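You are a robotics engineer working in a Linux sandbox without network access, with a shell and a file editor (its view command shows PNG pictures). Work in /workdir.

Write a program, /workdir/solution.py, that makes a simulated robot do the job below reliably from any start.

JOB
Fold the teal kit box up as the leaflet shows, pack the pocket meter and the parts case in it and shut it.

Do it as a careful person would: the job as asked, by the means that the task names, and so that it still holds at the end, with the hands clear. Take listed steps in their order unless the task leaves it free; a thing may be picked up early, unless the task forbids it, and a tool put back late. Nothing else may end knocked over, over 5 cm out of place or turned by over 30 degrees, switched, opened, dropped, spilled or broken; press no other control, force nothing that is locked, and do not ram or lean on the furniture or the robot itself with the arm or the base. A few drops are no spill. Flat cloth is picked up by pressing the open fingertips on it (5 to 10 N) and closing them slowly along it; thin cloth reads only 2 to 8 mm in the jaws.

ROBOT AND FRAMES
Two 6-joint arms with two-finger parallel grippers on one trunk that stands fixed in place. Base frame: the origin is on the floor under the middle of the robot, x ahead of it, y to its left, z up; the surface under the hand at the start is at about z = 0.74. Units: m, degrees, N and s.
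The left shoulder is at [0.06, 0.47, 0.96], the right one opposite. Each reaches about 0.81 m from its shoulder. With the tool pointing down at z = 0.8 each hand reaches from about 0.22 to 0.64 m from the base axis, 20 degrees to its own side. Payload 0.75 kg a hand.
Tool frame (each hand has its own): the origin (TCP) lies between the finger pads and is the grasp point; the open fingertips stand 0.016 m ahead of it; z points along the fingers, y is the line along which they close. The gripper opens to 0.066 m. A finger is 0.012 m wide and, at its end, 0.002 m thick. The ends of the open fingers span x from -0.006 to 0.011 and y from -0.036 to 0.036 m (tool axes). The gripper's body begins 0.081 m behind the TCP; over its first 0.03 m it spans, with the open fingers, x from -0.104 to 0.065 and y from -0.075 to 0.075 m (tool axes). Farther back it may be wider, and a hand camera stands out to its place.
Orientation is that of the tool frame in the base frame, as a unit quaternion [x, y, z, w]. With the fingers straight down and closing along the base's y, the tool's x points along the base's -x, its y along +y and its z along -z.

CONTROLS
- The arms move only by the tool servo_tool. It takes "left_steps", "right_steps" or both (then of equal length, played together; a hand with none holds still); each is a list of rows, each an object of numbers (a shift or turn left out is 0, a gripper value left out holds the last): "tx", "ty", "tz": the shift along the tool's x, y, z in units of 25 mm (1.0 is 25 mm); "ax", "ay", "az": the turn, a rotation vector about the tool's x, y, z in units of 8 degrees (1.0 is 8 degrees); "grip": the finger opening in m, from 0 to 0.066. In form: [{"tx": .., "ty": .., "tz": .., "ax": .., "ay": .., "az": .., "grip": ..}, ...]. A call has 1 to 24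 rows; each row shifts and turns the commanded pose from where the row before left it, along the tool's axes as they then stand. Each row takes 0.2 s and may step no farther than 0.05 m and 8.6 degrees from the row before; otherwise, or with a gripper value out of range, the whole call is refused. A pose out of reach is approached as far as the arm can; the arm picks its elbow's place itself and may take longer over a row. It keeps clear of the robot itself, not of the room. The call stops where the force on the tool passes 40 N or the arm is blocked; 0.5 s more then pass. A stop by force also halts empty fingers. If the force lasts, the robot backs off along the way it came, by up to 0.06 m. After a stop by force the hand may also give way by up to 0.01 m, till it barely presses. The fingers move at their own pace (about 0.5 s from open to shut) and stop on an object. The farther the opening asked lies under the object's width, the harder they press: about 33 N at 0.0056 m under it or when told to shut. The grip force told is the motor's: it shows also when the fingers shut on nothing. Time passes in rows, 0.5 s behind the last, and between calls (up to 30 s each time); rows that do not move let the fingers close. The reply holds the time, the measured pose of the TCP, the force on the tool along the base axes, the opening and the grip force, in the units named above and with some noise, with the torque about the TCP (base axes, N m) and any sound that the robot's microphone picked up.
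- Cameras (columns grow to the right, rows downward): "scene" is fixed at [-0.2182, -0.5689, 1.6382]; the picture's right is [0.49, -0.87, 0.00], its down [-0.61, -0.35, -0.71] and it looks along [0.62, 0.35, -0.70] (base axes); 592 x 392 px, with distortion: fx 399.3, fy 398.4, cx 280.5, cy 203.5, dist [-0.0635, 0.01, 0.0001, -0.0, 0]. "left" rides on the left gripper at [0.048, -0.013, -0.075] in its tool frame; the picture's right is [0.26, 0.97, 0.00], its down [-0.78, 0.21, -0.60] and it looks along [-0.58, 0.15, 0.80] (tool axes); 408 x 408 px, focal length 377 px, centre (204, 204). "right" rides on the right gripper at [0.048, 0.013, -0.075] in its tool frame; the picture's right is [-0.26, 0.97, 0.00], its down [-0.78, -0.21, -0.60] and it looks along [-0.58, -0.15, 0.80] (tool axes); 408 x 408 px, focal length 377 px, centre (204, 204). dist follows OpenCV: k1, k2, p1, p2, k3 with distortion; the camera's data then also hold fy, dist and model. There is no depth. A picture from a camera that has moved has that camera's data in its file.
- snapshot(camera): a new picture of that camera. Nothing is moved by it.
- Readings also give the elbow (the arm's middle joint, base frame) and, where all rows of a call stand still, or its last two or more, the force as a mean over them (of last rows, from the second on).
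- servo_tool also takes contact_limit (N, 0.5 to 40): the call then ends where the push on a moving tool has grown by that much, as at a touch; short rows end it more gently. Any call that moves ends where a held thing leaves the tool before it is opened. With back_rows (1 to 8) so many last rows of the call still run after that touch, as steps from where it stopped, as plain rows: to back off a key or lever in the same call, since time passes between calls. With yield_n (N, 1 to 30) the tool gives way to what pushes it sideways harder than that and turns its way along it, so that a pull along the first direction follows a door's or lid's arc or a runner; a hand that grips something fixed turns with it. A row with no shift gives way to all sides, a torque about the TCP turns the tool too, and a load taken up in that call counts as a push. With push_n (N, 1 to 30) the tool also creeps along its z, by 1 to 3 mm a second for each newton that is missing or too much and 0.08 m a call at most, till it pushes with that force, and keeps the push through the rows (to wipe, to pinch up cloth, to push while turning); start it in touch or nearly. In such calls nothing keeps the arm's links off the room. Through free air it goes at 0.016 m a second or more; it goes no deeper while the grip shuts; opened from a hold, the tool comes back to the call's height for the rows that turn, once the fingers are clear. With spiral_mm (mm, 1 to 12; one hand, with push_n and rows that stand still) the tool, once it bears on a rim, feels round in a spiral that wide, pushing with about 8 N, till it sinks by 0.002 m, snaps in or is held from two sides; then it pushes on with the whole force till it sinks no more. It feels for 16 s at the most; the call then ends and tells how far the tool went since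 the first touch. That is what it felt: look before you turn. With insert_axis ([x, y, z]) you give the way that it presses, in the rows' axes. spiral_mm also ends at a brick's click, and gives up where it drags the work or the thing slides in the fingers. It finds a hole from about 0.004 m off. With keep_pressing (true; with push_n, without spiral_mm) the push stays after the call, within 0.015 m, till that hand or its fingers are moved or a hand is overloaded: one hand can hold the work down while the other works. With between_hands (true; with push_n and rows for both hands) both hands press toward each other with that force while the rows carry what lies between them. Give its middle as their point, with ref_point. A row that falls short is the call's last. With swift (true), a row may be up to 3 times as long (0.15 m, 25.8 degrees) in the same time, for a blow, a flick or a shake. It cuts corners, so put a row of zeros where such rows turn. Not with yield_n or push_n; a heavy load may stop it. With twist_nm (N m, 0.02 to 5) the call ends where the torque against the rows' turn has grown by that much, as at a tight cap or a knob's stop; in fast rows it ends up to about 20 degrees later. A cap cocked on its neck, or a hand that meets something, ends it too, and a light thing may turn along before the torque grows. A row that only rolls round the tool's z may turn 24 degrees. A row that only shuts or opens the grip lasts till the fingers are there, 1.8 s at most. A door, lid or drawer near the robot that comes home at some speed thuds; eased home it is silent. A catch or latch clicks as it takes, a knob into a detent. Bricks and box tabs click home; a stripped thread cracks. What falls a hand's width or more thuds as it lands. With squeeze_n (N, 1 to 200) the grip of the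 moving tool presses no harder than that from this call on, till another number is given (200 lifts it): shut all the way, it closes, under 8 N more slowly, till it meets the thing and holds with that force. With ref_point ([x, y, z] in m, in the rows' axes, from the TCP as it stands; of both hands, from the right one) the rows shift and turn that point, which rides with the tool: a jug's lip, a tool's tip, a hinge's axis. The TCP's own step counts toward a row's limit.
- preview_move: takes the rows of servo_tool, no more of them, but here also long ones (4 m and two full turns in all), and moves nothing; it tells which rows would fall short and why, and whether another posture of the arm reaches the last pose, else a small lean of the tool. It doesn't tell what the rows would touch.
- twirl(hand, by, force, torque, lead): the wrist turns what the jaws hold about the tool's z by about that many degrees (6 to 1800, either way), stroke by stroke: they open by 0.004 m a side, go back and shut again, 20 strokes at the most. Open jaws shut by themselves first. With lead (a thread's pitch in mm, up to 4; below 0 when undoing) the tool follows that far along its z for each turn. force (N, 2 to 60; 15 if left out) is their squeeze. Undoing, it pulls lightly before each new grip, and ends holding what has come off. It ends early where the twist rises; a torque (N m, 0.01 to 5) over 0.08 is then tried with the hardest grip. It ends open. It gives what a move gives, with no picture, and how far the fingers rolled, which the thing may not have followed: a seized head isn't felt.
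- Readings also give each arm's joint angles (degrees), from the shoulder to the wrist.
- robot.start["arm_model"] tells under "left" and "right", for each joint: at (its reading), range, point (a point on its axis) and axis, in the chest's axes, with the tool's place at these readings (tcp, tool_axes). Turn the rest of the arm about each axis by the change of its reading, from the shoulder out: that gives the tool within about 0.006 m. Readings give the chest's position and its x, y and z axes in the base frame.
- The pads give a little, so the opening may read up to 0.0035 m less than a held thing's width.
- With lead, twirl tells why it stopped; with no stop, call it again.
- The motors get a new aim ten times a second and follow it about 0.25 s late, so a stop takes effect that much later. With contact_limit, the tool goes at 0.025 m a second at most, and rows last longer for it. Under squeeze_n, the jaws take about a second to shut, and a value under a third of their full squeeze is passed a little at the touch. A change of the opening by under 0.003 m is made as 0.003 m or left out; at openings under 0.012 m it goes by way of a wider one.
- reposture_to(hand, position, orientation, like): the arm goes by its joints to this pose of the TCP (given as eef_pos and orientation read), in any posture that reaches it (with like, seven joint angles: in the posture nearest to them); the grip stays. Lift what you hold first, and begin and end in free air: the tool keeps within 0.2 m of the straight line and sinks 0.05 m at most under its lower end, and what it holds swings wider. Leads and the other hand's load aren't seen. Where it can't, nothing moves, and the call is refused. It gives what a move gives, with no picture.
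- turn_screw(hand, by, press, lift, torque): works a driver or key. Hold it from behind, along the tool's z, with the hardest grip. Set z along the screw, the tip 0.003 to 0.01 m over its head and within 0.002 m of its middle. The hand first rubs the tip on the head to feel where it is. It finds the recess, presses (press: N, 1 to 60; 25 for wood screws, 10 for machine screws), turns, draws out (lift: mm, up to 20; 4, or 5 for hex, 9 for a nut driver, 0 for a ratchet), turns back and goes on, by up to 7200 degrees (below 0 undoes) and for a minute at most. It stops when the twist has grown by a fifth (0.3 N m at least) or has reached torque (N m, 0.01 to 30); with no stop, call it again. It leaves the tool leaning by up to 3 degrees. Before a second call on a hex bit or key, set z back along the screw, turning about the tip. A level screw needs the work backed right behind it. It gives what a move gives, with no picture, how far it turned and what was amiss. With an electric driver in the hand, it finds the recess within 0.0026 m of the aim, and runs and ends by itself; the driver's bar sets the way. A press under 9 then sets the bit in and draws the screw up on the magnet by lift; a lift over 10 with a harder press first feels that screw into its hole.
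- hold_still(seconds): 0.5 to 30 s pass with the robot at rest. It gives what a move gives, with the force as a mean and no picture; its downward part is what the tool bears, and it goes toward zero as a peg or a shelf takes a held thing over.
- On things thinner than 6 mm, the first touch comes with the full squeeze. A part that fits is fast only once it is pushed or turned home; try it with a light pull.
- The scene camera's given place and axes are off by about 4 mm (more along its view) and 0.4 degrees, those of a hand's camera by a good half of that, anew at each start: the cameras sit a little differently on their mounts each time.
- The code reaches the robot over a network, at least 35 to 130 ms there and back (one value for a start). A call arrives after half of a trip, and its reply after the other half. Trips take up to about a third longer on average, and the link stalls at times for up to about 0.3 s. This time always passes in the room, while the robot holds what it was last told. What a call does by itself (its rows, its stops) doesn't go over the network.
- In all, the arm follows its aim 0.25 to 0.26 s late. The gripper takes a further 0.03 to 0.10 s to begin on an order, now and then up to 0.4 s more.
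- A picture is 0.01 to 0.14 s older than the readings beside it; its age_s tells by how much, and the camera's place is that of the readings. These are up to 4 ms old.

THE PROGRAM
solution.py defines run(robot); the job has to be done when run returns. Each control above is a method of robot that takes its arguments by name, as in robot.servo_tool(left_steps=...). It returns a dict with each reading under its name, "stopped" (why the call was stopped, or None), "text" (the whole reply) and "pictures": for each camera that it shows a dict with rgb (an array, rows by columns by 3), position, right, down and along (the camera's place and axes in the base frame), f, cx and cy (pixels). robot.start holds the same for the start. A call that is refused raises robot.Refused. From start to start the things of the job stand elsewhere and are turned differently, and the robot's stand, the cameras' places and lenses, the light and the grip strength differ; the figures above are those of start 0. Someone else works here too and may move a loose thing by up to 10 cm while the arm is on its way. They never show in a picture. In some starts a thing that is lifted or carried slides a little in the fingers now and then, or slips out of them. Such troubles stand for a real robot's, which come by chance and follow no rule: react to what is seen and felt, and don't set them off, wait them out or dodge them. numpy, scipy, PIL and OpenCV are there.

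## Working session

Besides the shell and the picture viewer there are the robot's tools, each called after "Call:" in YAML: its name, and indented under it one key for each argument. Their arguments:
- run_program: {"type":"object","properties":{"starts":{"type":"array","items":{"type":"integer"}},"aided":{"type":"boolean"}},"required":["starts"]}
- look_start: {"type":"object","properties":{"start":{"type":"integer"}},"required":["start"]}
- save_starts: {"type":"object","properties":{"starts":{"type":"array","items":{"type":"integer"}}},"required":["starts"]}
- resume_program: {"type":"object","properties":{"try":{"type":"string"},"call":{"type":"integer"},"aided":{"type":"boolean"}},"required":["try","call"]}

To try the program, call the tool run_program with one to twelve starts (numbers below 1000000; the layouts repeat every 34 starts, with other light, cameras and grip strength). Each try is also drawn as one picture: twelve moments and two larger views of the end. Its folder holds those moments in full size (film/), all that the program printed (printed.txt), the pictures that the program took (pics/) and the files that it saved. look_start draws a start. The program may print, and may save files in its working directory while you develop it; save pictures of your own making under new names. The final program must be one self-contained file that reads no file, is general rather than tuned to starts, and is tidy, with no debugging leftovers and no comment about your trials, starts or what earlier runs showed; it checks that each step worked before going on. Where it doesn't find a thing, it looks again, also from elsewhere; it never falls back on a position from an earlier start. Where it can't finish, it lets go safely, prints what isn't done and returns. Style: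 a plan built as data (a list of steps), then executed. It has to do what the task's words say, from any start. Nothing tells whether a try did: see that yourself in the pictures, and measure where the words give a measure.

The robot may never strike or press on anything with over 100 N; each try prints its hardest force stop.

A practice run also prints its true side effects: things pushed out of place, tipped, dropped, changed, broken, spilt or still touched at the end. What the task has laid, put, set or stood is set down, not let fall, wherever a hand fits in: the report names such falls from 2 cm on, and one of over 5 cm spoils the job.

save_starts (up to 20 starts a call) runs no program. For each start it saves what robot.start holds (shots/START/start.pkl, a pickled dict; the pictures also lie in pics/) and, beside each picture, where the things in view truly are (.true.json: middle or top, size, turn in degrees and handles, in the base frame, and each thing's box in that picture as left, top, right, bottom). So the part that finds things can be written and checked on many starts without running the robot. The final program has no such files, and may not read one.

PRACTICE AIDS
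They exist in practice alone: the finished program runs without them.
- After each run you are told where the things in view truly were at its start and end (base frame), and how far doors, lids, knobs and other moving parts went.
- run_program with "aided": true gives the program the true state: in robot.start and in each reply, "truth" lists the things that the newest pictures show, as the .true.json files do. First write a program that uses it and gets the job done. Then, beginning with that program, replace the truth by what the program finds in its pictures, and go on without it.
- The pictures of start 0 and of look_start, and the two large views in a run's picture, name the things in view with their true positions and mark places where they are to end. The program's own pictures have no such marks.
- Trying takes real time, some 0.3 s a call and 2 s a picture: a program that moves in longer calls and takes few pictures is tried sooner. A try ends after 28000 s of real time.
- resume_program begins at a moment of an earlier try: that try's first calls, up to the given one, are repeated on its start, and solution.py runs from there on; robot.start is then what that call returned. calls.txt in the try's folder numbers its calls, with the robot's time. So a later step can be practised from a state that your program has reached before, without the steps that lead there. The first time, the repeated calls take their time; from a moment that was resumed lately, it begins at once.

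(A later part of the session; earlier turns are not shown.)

```bash
cd /workdir; cat src/c_arm.py src/d_eyes.py
```

```text
# ---------------------------------------------------------------- the arms

TIP = np.array([0.003, 0.0, 0.016])         # middle of the fingers' ends in the tool frame
UPPER_ARM, FOREARM, WRIST, ELBOW_SET = 0.30594, 0.3, 0.2, 11.31
Chain = namedtuple('Chain', 'tcp axes joint_axes joint_points')


def shoulder(hand):
    return np.array([0.06, 0.47 * SIDE[hand], 0.96])


def forward(hand, q):
    """Tool pose and joint axes at the six joint angles."""
    waist = rot_z(q[0])
    elbow = shoulder(hand) + waist @ rot_y(q[1]) @ np.array([0.06, 0, 0.3])
    forearm = waist @ rot_y(q[1] + q[2] - 90)
    wrist = elbow + forearm[:, 0] * FOREARM
    pitched = forearm @ rot_x(q[3]) @ rot_y(q[4])
    rolled = pitched @ rot_x(q[5])
    return Chain(wrist + WRIST * pitched[:, 0], rolled[:, ::-1] * (-1, 1, 1),
                 np.array([UP, waist[:, 1], waist[:, 1], forearm[:, 0], pitched[:, 1], pitched[:, 0]]),
                 np.array([shoulder(hand), shoulder(hand), elbow, wrist, wrist, wrist]))


def inverse(hand, tcp, axes):
    """Joint angles for a tool pose, or None out of reach."""
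    wrist = tcp - WRIST * axes[:, 2] - shoulder(hand)
    cosine = (wrist @ wrist - UPPER_ARM ** 2 - FOREARM ** 2) / (2 * UPPER_ARM * FOREARM)
    if abs(cosine) > 1:
        return None
    bend = np.arccos(cosine)
    lean = np.arctan2(np.hypot(*wrist[:2]), wrist[2]) - np.arctan2(FOREARM * np.sin(bend), UPPER_ARM + FOREARM * cosine)
    waist, lean, bend = np.degrees([np.arctan2(wrist[1], wrist[0]), lean, bend])
    forearm = rot_z(waist) @ rot_y(lean + bend - 90)
    z = forearm.T @ axes[:, 2]
    twist, pitch = np.degrees([np.arctan2(z[1], -z[2]), np.arccos(np.clip(z[0], -1, 1))])
    y = (forearm @ rot_x(twist) @ rot_y(pitch)).T @ axes[:, 1]
    return np.array([waist, lean - ELBOW_SET, bend + ELBOW_SET, twist, pitch, np.degrees(np.arctan2(y[2], y[1]))])


def gravity(hand, q):
    """Torque of the arm's own weight about each joint, in kg m."""
    tcp, axes, joint_axes, points = forward(hand, q)
    masses = [(0.54, points[2], 2), (1.0, (points[2] + points[3]) / 2, 3),
              (1.0, 0.6 * points[3] + 0.4 * tcp - 0.006 * axes[:, 0], 6)]
    torque = np.zeros(6)
    for mass, centre, joints in masses:
        torque[:joints] += mass * (np.cross(centre - points[:joints], -UP) * joint_axes[:joints]).sum(1)
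    return torque


def hull(hand, q, width):
    """Spheres (x, y, z, radius) that cover the fingers, the gripper with its cameras and the forearm."""
    tcp, axes, _, points = forward(hand, q)
    balls = []
    for s in (-1, 1):
        balls += [(0.003, s * (width / 2 + 0.001), 0.012, 0.004), (0.003, s * (width / 2 + 0.002), 0.002, 0.007)]
        for z, half, thick in ((-0.012, 0.006, 0.005), (-0.028, 0.009, 0.007), (-0.045, 0.012, 0.009), (-0.06, 0.016, 0.011)):
            balls += [(0.004 + k * half, s * (width / 2 + thick), z, thick + 0.002) for k in (-1, 1)]
    balls += [(x, y, -0.097, 0.02) for x in (-0.016, 0.016) for y in (-0.057, -0.028, 0, 0.028, 0.057)]
    balls += [(0.048, -0.013 * SIDE[hand], -0.08, 0.018), (-0.05, 0, -0.118, 0.02)]
    balls += [(-0.083, y, -0.108, 0.028) for y in (-0.008, 0.008)] + [(0, 0, z, 0.033) for z in (-0.13, -0.165, -0.2)]
    balls = np.array(balls)
    balls[:, :3] = tcp + balls[:, :3] @ axes.T
    return np.r_[balls, [[*(points[3] + (points[2] - points[3]) * t), 0.035] for t in (0.15, 0.3, 0.5, 0.7, 1)]]


def gap(balls, others):
    return (np.linalg.norm(balls[:, None, :3] - others[None, :, :3], axis=2) - balls[:, None, 3] - others[None, :, 3]).min()


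def gap_to_stand(balls):
    """Distance from the plate that the arms stand on."""
    return (np.hypot(np.maximum(balls[:, 0] - 0.18, 0), np.maximum(balls[:, 2] - 0.835, 0)) - balls[:, 3]).min()


def read_joints(reply, hand):
    axes = Rotation.from_quat(reply[hand + '_orientation']).as_matrix()
    return inverse(hand, np.array(reply[hand + '_eef_pos']), axes)


# ---------------------------------------------------------------- pictures
# A hand's error: 6 joint offsets, a shift of the whole arm, and the shift and turn of its camera's mount.

ERROR_SIGMA = np.r_[0.8, 0.7, 0.7, 2.5, 1.5, 3.0, [0.002] * 3, [0.0004] * 3, [0.3] * 3]
MOUNT = slice(9, 12)
SLACK_SIGMA = np.r_[[0.0007] * 3, [0.2] * 3]        # what the error model leaves open in one posture
TEAL_CHROMA = 0.31
# Outlines (x, z in mm) of the finger beside the camera and of the one opposite.
FINGERS = {1: np.array([(-2.7, -8), (-0.6, 15.0), (9.4, 14.6), (16.5, -5)]),
           -1: np.array([(-6.2, -8), (-1.2, 15.8), (8.7, 15.9), (15.3, -5)])}
Camera = namedtuple('Camera', 'eye axes')
Matches = namedtuple('Matches', 'samples lift pixels normals')


def true_tool(hand, q, error):
    """Where the fingers' ends really are at these readings, and the tool's axes."""
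    chain = forward(hand, q + error[:6])
    return chain.tcp + error[6:9] + chain.axes @ TIP, chain.axes


def sample(image, pixels, outside=np.nan, order=1):
    return map_coordinates(image, [pixels[..., 1], pixels[..., 0]], order=order, cval=outside, output=float)


def steepest_fall(image, pixels, normals, reach):
    """The place along each normal where the image falls most, and by how much."""
    steps = np.arange(-reach - 1, reach + 1.1, 0.5)
    profile = sample(image, pixels[:, None] + normals[:, None] * steps[:, None])
    fall, steps = np.nan_to_num(profile[:, :-4] - profile[:, 4:]), steps[2:-2]
    best = np.clip((fall * (1 - 0.4 * (steps / reach) ** 2)).argmax(1), 1, len(steps) - 2)
    before, peak, after = (fall[np.arange(len(best)), best + k] for k in (-1, 0, 1))
    offset = steps[best] + 0.25 * np.clip((before - after) / np.minimum(before - 2 * peak + after, -1e-6), -2, 2)
    return pixels + normals * offset[:, None], peak


def chroma(rgb):
    """Green against red, and blue against green."""
    red, green, blue = np.moveaxis(rgb, -1, 0)
    return (green - red) / (green + red + 10), (blue - green) / (blue + green + 10)


class Picture:
    """A white-balanced picture as maps of the job's colours, with its camera."""

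    def __init__(self, data, hand=None, q=None):
        self.hand, self.q = hand, q
        self.focal = np.array([data['f'], data.get('fy', data['f'])])
        self.middle = np.array([data['cx'], data['cy']]) - 0.5
        self.distortion = data.get('dist', (0, 0))[:2]
        axes = Rotation.from_matrix(np.array([data['right'], data['down'], data['along']]).T).as_matrix()
        self.camera = Camera(np.array(data['position'], float), axes)
        rgb = cv2.GaussianBlur(data['rgb'].astype(np.float32), (0, 0), 0.6) + 0.5
        if hand:
            chain = forward(hand, q)
            self.mount = Camera((self.camera.eye - chain.tcp) @ chain.axes - TIP, chain.axes.T @ axes)
            grey = rgb[110:135, -30:] if hand == 'right' else rgb[110:135, :30]         # the black finger
            dark = 1.7 * np.median(grey)
        else:
            grey, dark = rgb, 0.45 * np.median(rgb)
        white = np.median(grey / grey[..., 1:2], axis=(0, 1))
        neutral = (np.hypot(*chroma(rgb / white)) < 0.12) & (rgb.mean(2) > dark) & (rgb.max(2) < 250)
        if neutral.sum() > 8000:
            white = np.median(rgb[neutral] / rgb[neutral][:, 1:2], axis=0)
        self.rgb = rgb / white
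        self.light = self.rgb.max(2) / dark
        self.green, self.blue = chroma(self.rgb)
        self.teal = self.green / TEAL_CHROMA
        robot = ((self.light < 1) & (self.teal < 0.45)).astype(np.uint8)
        robot = cv2.morphologyEx(robot, cv2.MORPH_OPEN, np.ones((7, 7)))
        self.clear = 1 - cv2.dilate(robot, np.ones((9, 9) if hand else (3, 3)))
        is_teal = np.clip(2.5 * self.teal - 0.75, 0, 1) * (abs(self.blue - 0.02) < 0.1)
        self.votes = (is_teal - 0.5) * self.clear

    def placed(self, error, slack=np.zeros(6)):
        """The hand's camera, given that hand's error."""
        tip, axes = true_tool(self.hand, self.q, error)
        axes = turn(slack[3:]) @ axes @ turn(error[12:])
        return Camera(tip + slack[:3] + axes @ (self.mount.eye + error[MOUNT]), axes @ self.mount.axes)

    def project(self, points, camera=None):
        eye, axes = camera or self.camera
        local = (points - eye) @ axes
        flat = local[..., :2] / np.maximum(local[..., 2:], 1e-3)
        square = np.minimum((flat ** 2).sum(-1, keepdims=True), 2)
        return flat * (1 + self.distortion[0] * square + self.distortion[1] * square ** 2) * self.focal + self.middle

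    def from_above(self, image, xs, ys, z):
        """A map of the picture laid out on a level plane, with rows along x and columns along y."""
        grid = np.stack([*np.meshgrid(xs, ys, indexing='ij'), np.full((len(xs), len(ys)), z)], -1)
        return sample(image, self.project(grid), 0)

    def normals(self, points, outward, along, camera):
        """Pixels of edge points and the edge's outward normals in the picture."""
        pixels = self.project(points, camera)
        tangent = unit(self.project(points + along * 0.001, camera) - pixels + 1e-9)
        normal = self.project(points + outward * 0.001, camera) - pixels
        return pixels, unit(normal - tangent * (normal * tangent).sum(1)[:, None] + 1e-9)

    def edges(self, card, camera, reach):
        """The card's edges in view: their matches within reach, and which of them were found."""
        samples, lift = card.visible_edges(camera.eye)
        panels, outward = EDGE_PANEL[samples], EDGE_NORMAL[samples]
        pixels, normals = self.normals(card.points(panels, EDGE_POINT[samples], lift), card.vectors(panels, outward),
                                       card.vectors(panels, outward[:, ::-1] * (1, -1)), camera)
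        shown = sample(self.clear, pixels, 0, 0) > 0
        pixels, fall = steepest_fall(self.teal, pixels[shown], normals[shown], reach)
        found = (fall > 0.22) & (sample(self.clear, pixels, 0, 0) > 0)
        return Matches(samples[shown], lift[shown], pixels, normals[shown]), found

    def misfit(self, card, camera, matches):
        points = card.points(EDGE_PANEL[matches.samples], EDGE_POINT[matches.samples], matches.lift)
        return ((self.project(points, camera) - matches.pixels) * matches.normals).sum(1)

    def mount_shift(self, width):
        """The shift of the camera on its mount, from where the picture shows the open fingers."""
        points, outward, along = [], [], []
        for side, outline in FINGERS.items():
            for start, end in zip(outline, outline[1:]):
                way = unit(end - start)
                for x, z in np.linspace(start + way, end - way, 12) / 1000:
                    points.append((x, -side * SIDE[self.hand] * width / 2, z))
                    along.append((way[0], 0, way[1]))
                    outward.append((-way[1], 0, way[0]))
        points, shift = np.array(points) - TIP, np.zeros(3)
        darkness = -np.clip(self.light, 0, 1.6)

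        def camera(moved):
            return Camera(self.mount.eye + moved, self.mount.axes)

        for reach in (32, 20, 10, 5, 3):
            pixels, normals = self.normals(points, np.array(outward), np.array(along), camera(shift))
            pixels, fall = steepest_fall(darkness, pixels, normals, reach)
            shift = solve(lambda s: ((self.project(points, camera(s)) - pixels) * normals).sum(1)[fall > 0.2],
                          shift, np.zeros(3), np.full(3, 0.003), reach / 4)
        return shift
```

```bash
cd /workdir; cat src/e_find.py
```

```text
# ---------------------------------------------------------------- finding things

Item = namedtuple('Item', 'half_size radius colour')
ITEMS = {'pocket meter': Item(np.array([0.026, 0.049]), 0.005, lambda p: (p.blue < -0.25) & (abs(p.green) < 0.17)),
         'parts case': Item(np.array([0.0255, 0.0465]), 0.002, lambda p: (p.blue > 0.14) & (p.green < -0.07))}
ITEM_HEIGHT = 0.017
Sighting = namedtuple('Sighting', 'card found shown')       # edge samples found and shown, for each panel


def only(matches, chosen):
    return Matches(*(field[chosen] for field in matches))


def hanging_on(names):
    """Which panels move when these creases bend."""
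    moved = set(names)
    for name, panel in PANELS.items():
        if panel.parent in moved:
            moved.add(name)
    return np.array([name in moved for name in NAMES])


def silhouette(card, eye):
    """Points that must look teal from the eye and points just around them that must not, with their signs."""
    faces = card.visible_faces(eye)[0][::3]
    samples, lift = card.visible_edges(eye)
    ring = card.points(EDGE_PANEL[samples], EDGE_POINT[samples] + EDGE_NORMAL[samples] * 12, lift)[::2]
    ring = ring[np.isinf(card.behind(eye, ring, np.full(len(ring), -1)))]
    return np.r_[faces, ring], np.r_[np.ones(len(faces)), -np.ones(len(ring))]


def search_card(card, pictures, span, yaw_span, step):
    """The card moved to where its silhouette fits the pictures best, and the share of points that agree."""
    shifts = np.mgrid[-span:span + 1e-6:step, -span:span + 1e-6:step, 0:1].reshape(3, -1).T
    yaws = np.arange(-yaw_span, yaw_span + 1e-6, step * 300)
    scores, count = np.zeros((len(yaws), len(shifts))), 0
    for picture in pictures:
        points, signs = silhouette(card, picture.camera.eye)
        count += len(signs)
        for i, yaw in enumerate(yaws):
            moved = (points - card.centre) @ rot_z(yaw).T + card.centre + shifts[:, None]
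            scores[i] += sample(picture.votes, picture.project(moved), 0, 0) @ signs
    i, k = np.unravel_index(scores.argmax(), scores.shape)
    return card.placed(card.state[:3] + (*shifts[k, :2], yaws[i])), 2 * scores[i, k] / max(count, 1)


def register(picture, card):
    """Matches of the card's edges in a picture whose camera may be some degrees off, or None."""
    eye, axes = picture.camera
    points, signs = silhouette(card, eye)
    turns = np.mgrid[-9:9.1:1.5, -9:9.1:1.5, -9:9.1:3].reshape(3, -1).T
    scores = [sample(picture.votes, picture.project(points, Camera(eye, axes @ turn(v))), 0, 0) @ signs for v in turns]
    shift = np.r_[0, 0, 0, turns[np.argmax(scores)]]

    def camera(x):
        return Camera(eye + x[:3], axes @ turn(x[3:]))

    for reach in (16, 12, 8, 5, 3, 2):
        matches, found = picture.edges(card, camera(shift), reach)
        matches = only(matches, found)
        shift = solve(lambda x: picture.misfit(card, camera(x), matches), shift, np.zeros(6),
                      np.r_[[0.02] * 3, [6] * 3], reach / 4)
    return matches if found.sum() > max(50, 0.6 * len(found)) else None


def calibrate(views, card, mounts):
    """Both hands' errors and the card's place from (picture, matches) pairs, and each picture's misfit in pixels."""
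    size = len(ERROR_SIGMA)
    errors = np.zeros((2, size))
    errors[:, MOUNT] = [mounts[hand] for hand in HANDS]
    mean = np.r_[card.state[:3], errors.ravel(), np.zeros(6 * len(views))]
    sigma = np.r_[0.02, 0.02, 3, ERROR_SIGMA, ERROR_SIGMA, np.tile(SLACK_SIGMA, len(views))]

    def unpack(x):
        return card.placed(x[:3]), dict(zip(HANDS, x[3:3 + 2 * size].reshape(2, -1))), x[3 + 2 * size:].reshape(-1, 6)

    def misfits(x):
        placed, errors, slacks = unpack(x)
        return [picture.misfit(placed, picture.placed(errors[picture.hand], slack), matches)
                for (picture, matches), slack in zip(views, slacks)]

    x = mean
    for scale in (20, 5, 1.5, 1):
        x = solve(lambda x: np.concatenate(misfits(x)), x, mean, sigma, scale, 1)
    placed, errors, slacks = unpack(x)
    strain = [max(np.median(abs(misfit)) / 0.6, max(abs(slack / SLACK_SIGMA)) / 4) for misfit, slack in zip(misfits(x), slacks)]
    return placed, errors, np.array(strain)


def fit_card(picture, error, card, sigma, reaches, ignore=None):
    """The card's state fitted to the edges in a hand's picture; the picture's camera is refined with it."""
    size = len(card.state)
    x = mean = np.r_[card.state, np.zeros(6)]
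    for reach in reaches:
        matches, found = picture.edges(Card(x[:size]), picture.placed(error, x[size:]), reach)
        if ignore is not None:
            kept = ~ignore[EDGE_PANEL[matches.samples]]
            matches, found = only(matches, kept), found[kept]
        good = only(matches, found)
        x = solve(lambda x: picture.misfit(Card(x[:size]), picture.placed(error, x[size:]), good),
                  x, mean, np.r_[sigma, SLACK_SIGMA], max(1, reach / 4), 1)
    card, picture.camera = Card(x[:size]), picture.placed(error, x[size:])
    found &= abs(picture.misfit(card, picture.camera, matches)) < 1.5
    panels = EDGE_PANEL[matches.samples]
    return Sighting(card, *(np.bincount(chosen, minlength=len(NAMES)) for chosen in (panels[found], panels)))


def likeness(picture, card, ignore):
    """How well the card explains the picture: edges found speak for it, missing edges and faces against it."""
    matches, found = picture.edges(card, picture.camera, 3)
    points, panels = card.visible_faces(picture.camera.eye)
    bare = sample(picture.votes, picture.project(points), 0, 0) < -0.25
    return (found - 0.4)[~ignore[EDGE_PANEL[matches.samples]]].sum() - 0.5 * bare[(panels > 0) & ~ignore[panels]].sum()


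def track(picture, error, card, scans):
    """The card in a hand's picture.  Each scan lists alternative angles of some creases that may have moved."""
    moving = [{name for angles in scan for name in angles} for scan in scans]
    loose = set().union(*moving)
    creases = np.array([0 if name == 'base' or name.startswith('tab') else 8 if name in loose else 1.5 for name in NAMES])
    sigma = np.r_[0.01, 0.01, 3, creases]
    card = fit_card(picture, error, card, sigma * np.r_[1, 1, 1, np.zeros(len(NAMES))], (16, 10, 6), hanging_on(loose)).card
    for k, scan in enumerate(scans):
        later = hanging_on(set().union(*moving[k + 1:]))
        card = max([card] + [card.bent(angles) for angles in scan], key=lambda c: likeness(picture, c, later))
    return fit_card(picture, error, card, sigma, (6, 4, 3, 2))


def item_blobs(picture, name):
    """Patches of an item's colour on the table, the most alike in size first: their poses and outlines."""
    xs, ys = np.arange(0.15, 0.75, 0.002), np.arange(-0.7, 0.7, 0.002)
    colour = (ITEMS[name].colour(picture) & (picture.light > 0.7)).astype(np.float32)
    mask = (picture.from_above(colour, xs, ys, TABLE + ITEM_HEIGHT) > 0.3).astype(np.uint8)
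    blobs = []
    for contour in cv2.findContours(cv2.dilate(mask, np.ones((5, 5))), cv2.RETR_EXTERNAL, cv2.CHAIN_APPROX_NONE)[0]:
        corners = cv2.boxPoints(cv2.minAreaRect(contour))[:, ::-1] * 0.002 + (xs[0], ys[0])
        short, long = sorted(np.diff(corners[:3], axis=0), key=np.linalg.norm)
        size = np.linalg.norm([short, long], axis=1) - 0.008
        if size[1] > 0.03:
            pose = np.r_[corners.mean(0), np.degrees(np.arctan2(-long[0], long[1]))]
            blobs.append((abs(size - 2 * ITEMS[name].half_size).sum(), pose, corners))
    return [blob[1:] for blob in sorted(blobs, key=lambda blob: blob[0])]


def item_points(name, pose, margin=0.0):
    """Points round an item's rounded corners, at its foot and at its top."""
    half, radius, _ = ITEMS[name]
    ways = polar(np.arange(11.25, 360, 22.5)).T
    outline = (np.sign(ways) * (half - radius) + ways * (radius + margin)) @ rot_z(pose[2])[:2, :2].T + pose[:2]
    return np.array([(*point, TABLE + z) for z in (0.004, ITEM_HEIGHT) for point in outline])


def fit_item(picture, name):
    """An item's x, y and yaw (of its short side) if the picture shows all of it, else None."""
    ways = polar(np.arange(0, 360, 10))
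    rows, columns = np.nonzero(cv2.medianBlur((ITEMS[name].colour(picture) & (picture.light > 0.7)).astype(np.uint8), 3))
    coloured = np.c_[columns, rows]
    for pose, corners in item_blobs(picture, name)[:3]:
        border = picture.project(np.c_[corners, np.full(4, TABLE + ITEM_HEIGHT)])
        starts, _, normals = sides_of(border)
        own = coloured[((starts * normals).sum(1) - coloured @ normals.T).min(1) > 0]
        if len(own) < 100:
            continue
        extent = (own @ ways).max(0) + 0.5

        def misfit(x):
            return (picture.project(item_points(name, x)) @ ways).max(0) - extent

        pose = solve(misfit, pose, pose, np.array([0.02, 0.02, 20]), 2, 4)
        if np.percentile(abs(misfit(pose)), 80) * np.linalg.norm(picture.camera.eye - (*pose[:2], TABLE)) / picture.focal[0] < 0.0035:
            return pose
    return None
```

```bash
cd /workdir; cat src/f_bot.py src/g_look.py
```

```text
# ---------------------------------------------------------------- moving
# The joints are soft: each command leads its joint by the sag, the friction and the wanted force.

SAG = np.array([0, -1.5, -0.95, -9.6, -4.3, -46])           # degrees per kg m
STIFFNESS = np.array([2.0, 4.3, 4.3, 0.4, 0.65, 0.15])      # N m per degree
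FRICTION = np.array([0.18, 0.53, 0.55, 0.17, 0.31, 0.24])   # degrees
FRICTION_PER_LOAD = np.array([0, 0.5, 0, 0.3, 0, 0])
JOINT_STEP = np.array([3, 3, 4, 6, 5, 7])                   # degrees per row in free air
JOINT_LOW = np.array([-100, -70, 32, -130, 18, -168])
JOINT_HIGH = np.array([100, 68, 160, 130, 120, 168])
OPEN = 0.066
NO_FORCE = np.zeros(3)

# One row of a path: the fingers' ends, the tool's axes, the opening, a force and where in the tool it acts.
Way = namedtuple('Way', 'tip axes grip force at', defaults=(NO_FORCE, np.zeros(3)))


def between(start, end, step=0.02):
    """Ways along a straight line, the start left out."""
    swivel = turn_of(start.axes.T @ end.axes)
    count = int(max(1, np.ceil(np.linalg.norm(end.tip - start.tip) / step - 1e-6), np.ceil(np.linalg.norm(swivel) / 5 - 1e-6)))
    return [end._replace(tip=start.tip + (end.tip - start.tip) * t, axes=start.axes @ turn(swivel * t))
            for t in np.arange(1, count + 1) / count]


def through(ways, step=0.02):
    return [ways[0]] + [way for start, end in zip(ways, ways[1:]) for way in between(start, end, step)]


def shifted(way, shift, **changes):
    return way._replace(tip=way.tip + shift, **changes)


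def either_way_round(ways):
    """The same path with the fingers as given and swapped."""
    return [ways, [way._replace(axes=way.axes * (-1, -1, 1), at=way.at * (-1, -1, 1)) for way in ways]]


def gap_to_leaflet(balls):
    """Distance from the space behind the blank where the leaflet leans."""
    x, y, z, radius = balls.T
    return (np.maximum(0.535 + 0.33 * (z - TABLE) - x, abs(y) - 0.25) - radius).min()


class Arm:
    """One arm's readings, calibration and last commands."""

    def __init__(self, hand, reply):
        self.hand, self.error = hand, np.zeros(len(ERROR_SIGMA))
        self.q, self.width = read_joints(reply, hand), reply[hand + '_gripper_width']
        self.goal, self.grip = self.q, OPEN
        self.commanded = forward(hand, self.q)[:2]      # the pose that the next row starts from
        self.relaxed = None                 # command without the lead for friction
        self.bias = np.zeros((2, 6))        # further lead that was learnt for rising and falling joints
        self.hold, self.pressing = None, 0

    @property
    def tip(self):
        return true_tool(self.hand, self.q, self.error)[0]

    @property
    def way(self):
        return Way(*true_tool(self.hand, self.goal, self.error), self.grip)

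    def hull(self, q=None, width=None):
        return hull(self.hand, (self.q if q is None else q) + self.error[:6], self.width if width is None else width)

    def joints(self, way):
        q = inverse(self.hand, way.tip - way.axes @ TIP - self.error[6:9], way.axes)
        if q is None:
            raise Trouble(f'a place is out of the {self.hand} arm\'s reach')
        return q - self.error[:6]

    def commands(self, qs, ways):
        """Poses to command so that the joints pass through qs with the ways' forces; and who moved last."""
        poses, reached, heading, travel = [], self.q, np.zeros(6), np.zeros(6)
        for q, way in zip(qs, ways):
            change = q - reached
            now = np.sign(change) * (abs(change) > 0.04) * (self.hold is None)
            travel = np.where(now * heading < 0, 0, travel) + abs(change * now)
            heading, reached = now, np.where(now != 0, q, reached)
            tcp, axes, joint_axes, points = forward(self.hand, q)
            sag = SAG * gravity(self.hand, q)
            load = sag + np.cross(joint_axes, tcp + axes @ (TIP + way.at) - points) @ way.force / STIFFNESS
            friction = heading * (FRICTION + FRICTION_PER_LOAD * np.maximum(abs(load), abs(sag)))
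            bias = np.select([heading > 0, heading < 0], self.bias, self.bias.mean(0))
            poses.append(forward(self.hand, q + load + friction + bias)[:2])
        self.relaxed = forward(self.hand, q + load + self.bias.mean(0))[:2]
        return poses, heading * (travel > 0.5)


class Mover:
    """Both arms, with what they must keep clear of."""

    def __init__(self, robot):
        self.robot = robot
        self.arms = {hand: Arm(hand, robot.start) for hand in HANDS}
        self.card = Card(np.r_[0.42, 0.02, 0, np.zeros(len(NAMES))])
        self.clicks, self.unsure = 0, set(HANDS)       # unsure: hands whose last command is only estimated

    def read(self, reply):
        for hand, arm in self.arms.items():
            arm.q, arm.width = read_joints(reply, hand), reply[hand + '_gripper_width']
        self.clicks += sum(line.count('click') for line in reply['text'].split('\n') if line.startswith('heard'))

    def wait(self, seconds):
        self.read(self.robot.hold_still(seconds=seconds))

    def resync(self, hand):
        """Give the arm a command that is known, where it stands."""
        arm = self.arms[hand]
        tcp, axes = forward(hand, arm.q + SAG * gravity(hand, arm.q))[:2]
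        self.read(self.robot.reposture_to(hand=hand, position=tcp.tolist(),
                                          orientation=Rotation.from_matrix(axes).as_quat().tolist()))
        arm.commanded, arm.goal = (tcp, axes), arm.q

    def send(self, poses, grips, options):
        """Play commanded poses as rows, in as few calls as can be."""
        done, total = 0, len(next(iter(poses.values())))
        while done < total:
            rows, sources = {hand: [] for hand in poses}, []
            while done < total:
                moves = {hand: (poses[hand][done][0] - self.arms[hand].commanded[0],
                                turn_of(self.arms[hand].commanded[1].T @ poses[hand][done][1])) for hand in poses}
                parts = int(np.ceil(max(max(np.linalg.norm(shift) / 0.048, np.linalg.norm(swivel) / 8.4, 1e-3)
                                        for shift, swivel in moves.values())))
                if sources and len(sources) + parts > 24:
                    break
                for hand, (shift, swivel) in moves.items():
                    for part in range(parts):
                        axes = self.arms[hand].commanded[1] @ turn(swivel * part / parts)
                        values = np.r_[shift @ axes / 0.025, swivel / 8] / parts
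                        rows[hand].append(dict(zip(('tx', 'ty', 'tz', 'ax', 'ay', 'az'), values.tolist()),
                                               grip=float(np.clip(grips[hand][done], 0, OPEN))))
                    self.arms[hand].commanded = poses[hand][done]
                sources += [done] * parts
                done += 1
            reply = self.robot.servo_tool(**{hand + '_steps': steps for hand, steps in rows.items()}, **options)
            self.read(reply)
            if reply['stopped']:
                row = re.search(r'row (\d+)', reply['text'])
                for hand in poses:
                    arm = self.arms[hand]
                    arm.commanded = forward(hand, arm.q + SAG * gravity(hand, arm.q))[:2]
                self.unsure.update(poses)
                if 'left the tool' not in reply['stopped'] or not row:
                    raise Trouble('the move was stopped: ' + reply['stopped'])
                done = min(sources[int(row.group(1)) - 1] + 1, total - 1)

    def play(self, paths, joints=None, learn=False, **options):
        """Move one or both hands along equally long paths."""
        joints = joints or {hand: [self.arms[hand].joints(way) for way in ways] for hand, ways in paths.items()}
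        count = len(next(iter(paths.values())))
        poses, headings, grips = {}, {}, {}
        for hand, arm in self.arms.items():
            if hand in paths:
                poses[hand], headings[hand] = arm.commands(joints[hand], paths[hand])
                grips[hand] = [way.grip for way in paths[hand]]
                arm.goal, arm.grip = joints[hand][-1], grips[hand][-1]
            elif arm.relaxed is not None and not options:
                poses[hand], grips[hand], arm.relaxed = [arm.relaxed] * count, [arm.grip] * count, None
        self.send(poses, grips, options)
        for hand, heading in headings.items() if learn else ():
            arm = self.arms[hand]
            arm.bias += 0.6 * np.clip(arm.goal - arm.q, -1, 1) * np.array([heading > 0, heading < 0])

    def run(self, hand, ways, share=0.0, **options):
        """Move one hand along ways; the hand that holds the card leans against a share of their force."""
        paths, holder = {hand: ways}, self.arms[OTHER[hand]]
        if share and holder.hold:
            paths[holder.hand] = [holder.way._replace(force=-share * way.force * (1, 1, 0) - UP * holder.pressing) for way in ways]
        self.play(paths, **options)

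    def move(self, hand, way, step=0.02, learn=False):
        self.run(hand, between(self.arms[hand].way, way, step), learn=learn)

    def clearance(self, hand, qs, widths, card=False):
        """Least distance from the other arm, the stand, the leaflet, the joints' limits and, if asked, the card."""
        arm, other = self.arms[hand], self.arms[OTHER[hand]].hull()
        points = self.card.points(EDGE_PANEL[::3], EDGE_POINT[::3])
        raised = np.c_[points, np.full(len(points), 0.012)]
        least = np.inf
        for q, width in zip(qs, np.broadcast_to(widths, len(qs))):
            balls = arm.hull(q, width)
            least = min(least, gap(balls, other) - 0.008, gap_to_stand(balls) - 0.004, gap_to_leaflet(balls) + 0.01,
                        np.minimum(q - JOINT_LOW, JOINT_HIGH - q).min() / 1000)
            if card:
                least = min(least, gap(balls, raised), (balls[:, 2] - balls[:, 3]).min() - TABLE - 0.025)
        return least

    def choose(self, hand, options, card=False, cost=lambda qs: abs(qs[:, 5]).max() / 2e4):
        """The path with the most room; of roomy ones the cheapest."""
        scored = []
        for ways in options:
            try:
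                qs = np.array([self.arms[hand].joints(way) for way in ways])
            except Trouble:
                continue
            if len(qs) == 1 or abs(np.diff(qs, axis=0)).max() < 100:
                room = self.clearance(hand, qs[::-2], [way.grip for way in ways[::-2]], card)
                scored.append((min(room, 0.015) - cost(qs), room, ways))
        if not scored or max(room for _, room, _ in scored) < -0.02:
            raise Trouble(f'the {hand} hand has no room for a move')
        return max(scored, key=lambda entry: entry[0])[2]

    def route(self, hand, goal):
        """Joint angles through free air to a way, and their clearance beyond that of the two ends."""
        arm = self.arms[hand]
        ends = [arm.q, arm.joints(goal)]
        needed = min(0, self.clearance(hand, ends, [arm.width, goal.grip], True))
        best = -np.inf, None
        for back, up in ((0, 0), (0, 0.04), (0, 0.1), (0.06, 0.04), (0.12, 0.06), (0.06, 0.16), (0.2, 0.1)):
            detour = np.array([-0.2 * back, back * SIDE[hand], up])
            try:
                stops = [arm.joints(shifted(way, detour)) for way in (arm.way, goal) if up]
            except Trouble:
                continue
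            stops = [ends[0], *stops, ends[1]]
            qs = [q for a, b in zip(stops, stops[1:])
                  for q in np.linspace(a, b, int(max(abs(b - a) / JOINT_STEP)) + 2)[1:]]
            room = self.clearance(hand, qs, goal.grip, True) - needed
            if room > best[0] + 0.002:
                best = room, qs
            if room > -0.001:
                break
        return best

    def fly(self, hand, goal):
        """Go through free air; the other hand makes room if it holds nothing."""
        arm = self.arms[hand]
        self.release(hand)
        if hand in self.unsure:
            self.resync(hand)
            self.unsure.discard(hand)
        room, qs = self.route(hand, goal)
        if room < -0.004 and not self.arms[OTHER[hand]].hold and not np.array_equal(goal.tip, HOME[hand].tip):
            self.home(OTHER[hand])
            room, qs = self.route(hand, goal)
        if room < -0.025:
            raise Trouble(f'the {hand} hand has no free way')
        self.play({hand: [goal] * len(qs)}, {hand: qs}, learn=True)

    def home(self, hand):
        if np.linalg.norm(self.arms[hand].tip - HOME[hand].tip) > 0.02:
            self.fly(hand, HOME[hand])

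    def rise(self, hand, height=0.07):
        way = self.arms[hand].way
        self.run(hand, between(way, shifted(way, UP * 0.01), 0.005) + between(shifted(way, UP * 0.01), shifted(way, UP * height)))

    def press_on(self, hand, way, force):
        """Set the lowest corner of the fingers' ends on a point and bear down."""
        slope = way.axes[2, 0]
        way = shifted(way, way.axes[:, 0] * 0.005 * np.sign(slope) * min(1, abs(slope) * 8))
        self.fly(hand, shifted(way, UP * 0.07))
        self.move(hand, shifted(way, UP * 0.009), learn=True)
        self.move(hand, shifted(way, UP * -0.001, force=-UP * force), 0.005)

    def release(self, hand):
        arm = self.arms[hand]
        if arm.hold:
            arm.hold = None
            self.rise(hand, 0.08)

    def withdraw(self):
        """After a stop: let go of the card, set down what is carried and draw both hands up."""
        for hand, arm in sorted(self.arms.items(), key=lambda pair: pair[1].hold is not None):
            arm.goal, arm.hold, arm.relaxed = arm.q, None, None
            if arm.tip[2] > TABLE + 0.24:
                continue
            try:
                way = arm.way._replace(grip=min(OPEN, arm.width + 0.015))
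                back = shifted(way, -way.axes[:, 2] * 0.03)
                self.run(hand, [way] * 3 + through([way, back, shifted(back, UP * max(0.02, TABLE + 0.11 - back.tip[2]))], 0.01))
            except Trouble as trouble:
                print(f'the {hand} hand could not draw back: {trouble}')


HOME = {hand: Way(np.array([0.33, 0.33 * SIDE[hand], 0.92]), tool(-40 * SIDE[hand], 10), OPEN) for hand in HANDS}


# ---------------------------------------------------------------- looking

# A hand camera's view: the point of the box frame, the heading and slant of the line of sight, and its length.
View = namedtuple('View', 'hand target heading slant distance')
CALIBRATION_VIEWS = [View('left', (0, 90, 0), -90, 10, 0.32), View('left', (-50, 90, 0), -130, 35, 0.25),
                     View('left', (50, 80, 0), -30, 35, 0.25), View('left', (0, 110, 0), -90, 45, 0.26),
                     View('left', (0, 60, 0), 120, 15, 0.28), View('left', (40, 100, 0), -60, 15, 0.23),
                     View('right', (0, -150, 0), 90, 10, 0.34), View('right', (-50, -130, 0), 130, 35, 0.25),
                     View('right', (60, -130, 0), 30, 35, 0.25), View('right', (0, -120, 0), 90, 45, 0.28),
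                     View('right', (0, -240, 0), -120, 15, 0.28), View('right', (40, -250, 0), 60, 20, 0.24)]


class Worker(Mover):
    """The arms together with what their cameras have seen."""

    def __init__(self, robot):
        super().__init__(robot)
        self.items = {}                 # name: x, y and yaw
        self.calibrated = False
        self.mounts = {hand: Picture(robot.start['pictures'][hand], hand, arm.q).mount for hand, arm in self.arms.items()}

    def snapshot(self, hand=None):
        """A picture of a hand's camera at rest, or of the scene camera."""
        reply = self.robot.snapshot(camera=hand or 'scene')
        data = reply['pictures'][hand or 'scene']
        if hand is None:
            return Picture(data)
        picture = Picture(data, hand, read_joints(reply, hand) if hand + '_eef_pos' in reply else self.arms[hand].q)
        picture.camera = picture.placed(self.arms[hand].error)
        return picture

    def view(self, hand, target, heading, slant, distance, unlike=()):
        """A picture of a point along a line of sight, from the nearest posture or one unlike earlier ones."""
        arm, mount = self.arms[hand], self.mounts[hand]
        sight = rot_z(heading) @ rot_y(-slant) @ -UP
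        in_tool = aim(mount.axes @ (0, -0.05, 1), np.array([0, 1.0, 0]))
        options = []
        for spin in range(0, 360, 20):
            axes = aim(sight, rot_z(heading)[:, 1]) @ rot_z(spin) @ in_tool.T
            options.append([Way(target - sight * distance - axes @ mount.eye, axes, OPEN)])

        def cost(qs):
            if len(unlike):
                return -min(np.linalg.norm(qs[0] - q) for q in unlike) / 2e4
            return max(abs(qs[0] - arm.q) / JOINT_STEP) / 3e3 + max(0, 60 - qs[0, 2]) / 2e3 + max(0, 35 - qs[0, 4]) / 2e3

        self.fly(hand, self.choose(hand, options, True, cost)[0])
        return self.snapshot(hand)

    def card_view(self, view, unlike=()):
        return self.view(view.hand, self.card.at(*view.target), self.card.yaw + view.heading, view.slant, view.distance, unlike)

    def find_card(self, pictures):
        card, _ = search_card(self.card, pictures, 0.24 if not self.calibrated else 0.13, 60 if not self.calibrated else 30, 0.016)
        self.card, share = search_card(card, pictures, 0.02, 6, 0.004)
        return share

    def survey(self):
        """Find the flat blank and calibrate both hands on it."""
        for hand in HANDS:
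            self.home(hand)
        pictures = [self.snapshot()]
        if self.find_card(pictures) < 0.6:
            for hand in HANDS:
                pictures.append(self.view(hand, np.array([0.42, 0.08 * SIDE[hand], TABLE]), -60 * SIDE[hand], 20, 0.42))
                self.home(hand)
            self.find_card(pictures)
        views, shifts = [], {hand: [] for hand in HANDS}
        for view in CALIBRATION_VIEWS:
            self.home(OTHER[view.hand])
            try:
                picture = self.card_view(view, [picture.q for picture, _ in views if picture.hand == view.hand])
            except Trouble:
                continue
            shifts[view.hand].append(picture.mount_shift(self.arms[view.hand].width))
            matches = register(picture, self.card)
            if matches:
                views.append((picture, matches))
        while all(sum(picture.hand == hand for picture, _ in views) >= 4 for hand in HANDS):
            card, errors, strain = calibrate(views, self.card, {hand: np.median(shifts[hand], axis=0) for hand in HANDS})
            if strain.max() < 1:
                self.card, self.calibrated = card, True
                for hand, arm in self.arms.items():
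                    arm.error = errors[hand]
                return
            del views[strain.argmax()]

    def look(self, view, scans=()):
        """Update the card's state from a view; where it is not made out, search for it and look from elsewhere."""
        if not self.arms[OTHER[view.hand]].hold:
            self.home(OTHER[view.hand])
        for heading, slant, farther in ((0, 0, 0), (30, 5, 0.03), (-30, 5, 0.03), (0, -15, 0.06)):
            try:
                picture = self.card_view(view._replace(heading=view.heading + heading, slant=view.slant + slant,
                                                       distance=view.distance + farther))
            except Trouble:
                continue
            for search in (False, True):
                card = self.card
                if search:
                    card, _ = search_card(card, [picture, self.snapshot()], 0.12, 24, 0.01)
                    card, _ = search_card(card, [picture], 0.012, 3, 0.003)
                sighting = track(picture, self.arms[view.hand].error, card, scans)
                if sighting.found.sum() > max(45, 0.62 * sighting.shown.sum()):
                    self.card = sighting.card
                    return
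        raise Trouble('the box cannot be made out')

    def hand_for(self, name):
        return 'left' if self.items[name][1] > 0 else 'right'

    def look_for(self, name):
        """Find an item: where it was last, where the scene camera shows its colour, then all over the bench."""
        def places():
            if name in self.items:
                yield self.items[name][:2]
            for pose, _ in item_blobs(self.snapshot(), name)[:2]:
                yield pose[:2]
            usual = 1 if name == 'pocket meter' else -1
            yield from (np.array([x, y * usual]) for y in (0.35, 0.12, 0.55, -0.12, -0.35) for x in (0.34, 0.52))

        for place in places():
            for distance in (0.3, 0.26):
                hand = 'left' if place[1] > 0 else 'right'
                try:
                    self.home(OTHER[hand])
                    reach = place - shoulder(hand)[:2]
                    picture = self.view(hand, np.r_[place, TABLE], np.degrees(np.arctan2(reach[1], reach[0])),
                                        np.interp(np.linalg.norm(reach), [0.35, 0.6], [5, 25]), distance)
                except Trouble:
                    break
                pose, blobs = fit_item(picture, name), item_blobs(picture, name)
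                if pose is not None:
                    self.items[name] = pose
                    return
                if not blobs:
                    break
                place = blobs[0][0][:2]
        raise Trouble(f'the {name} is nowhere to be seen')
```

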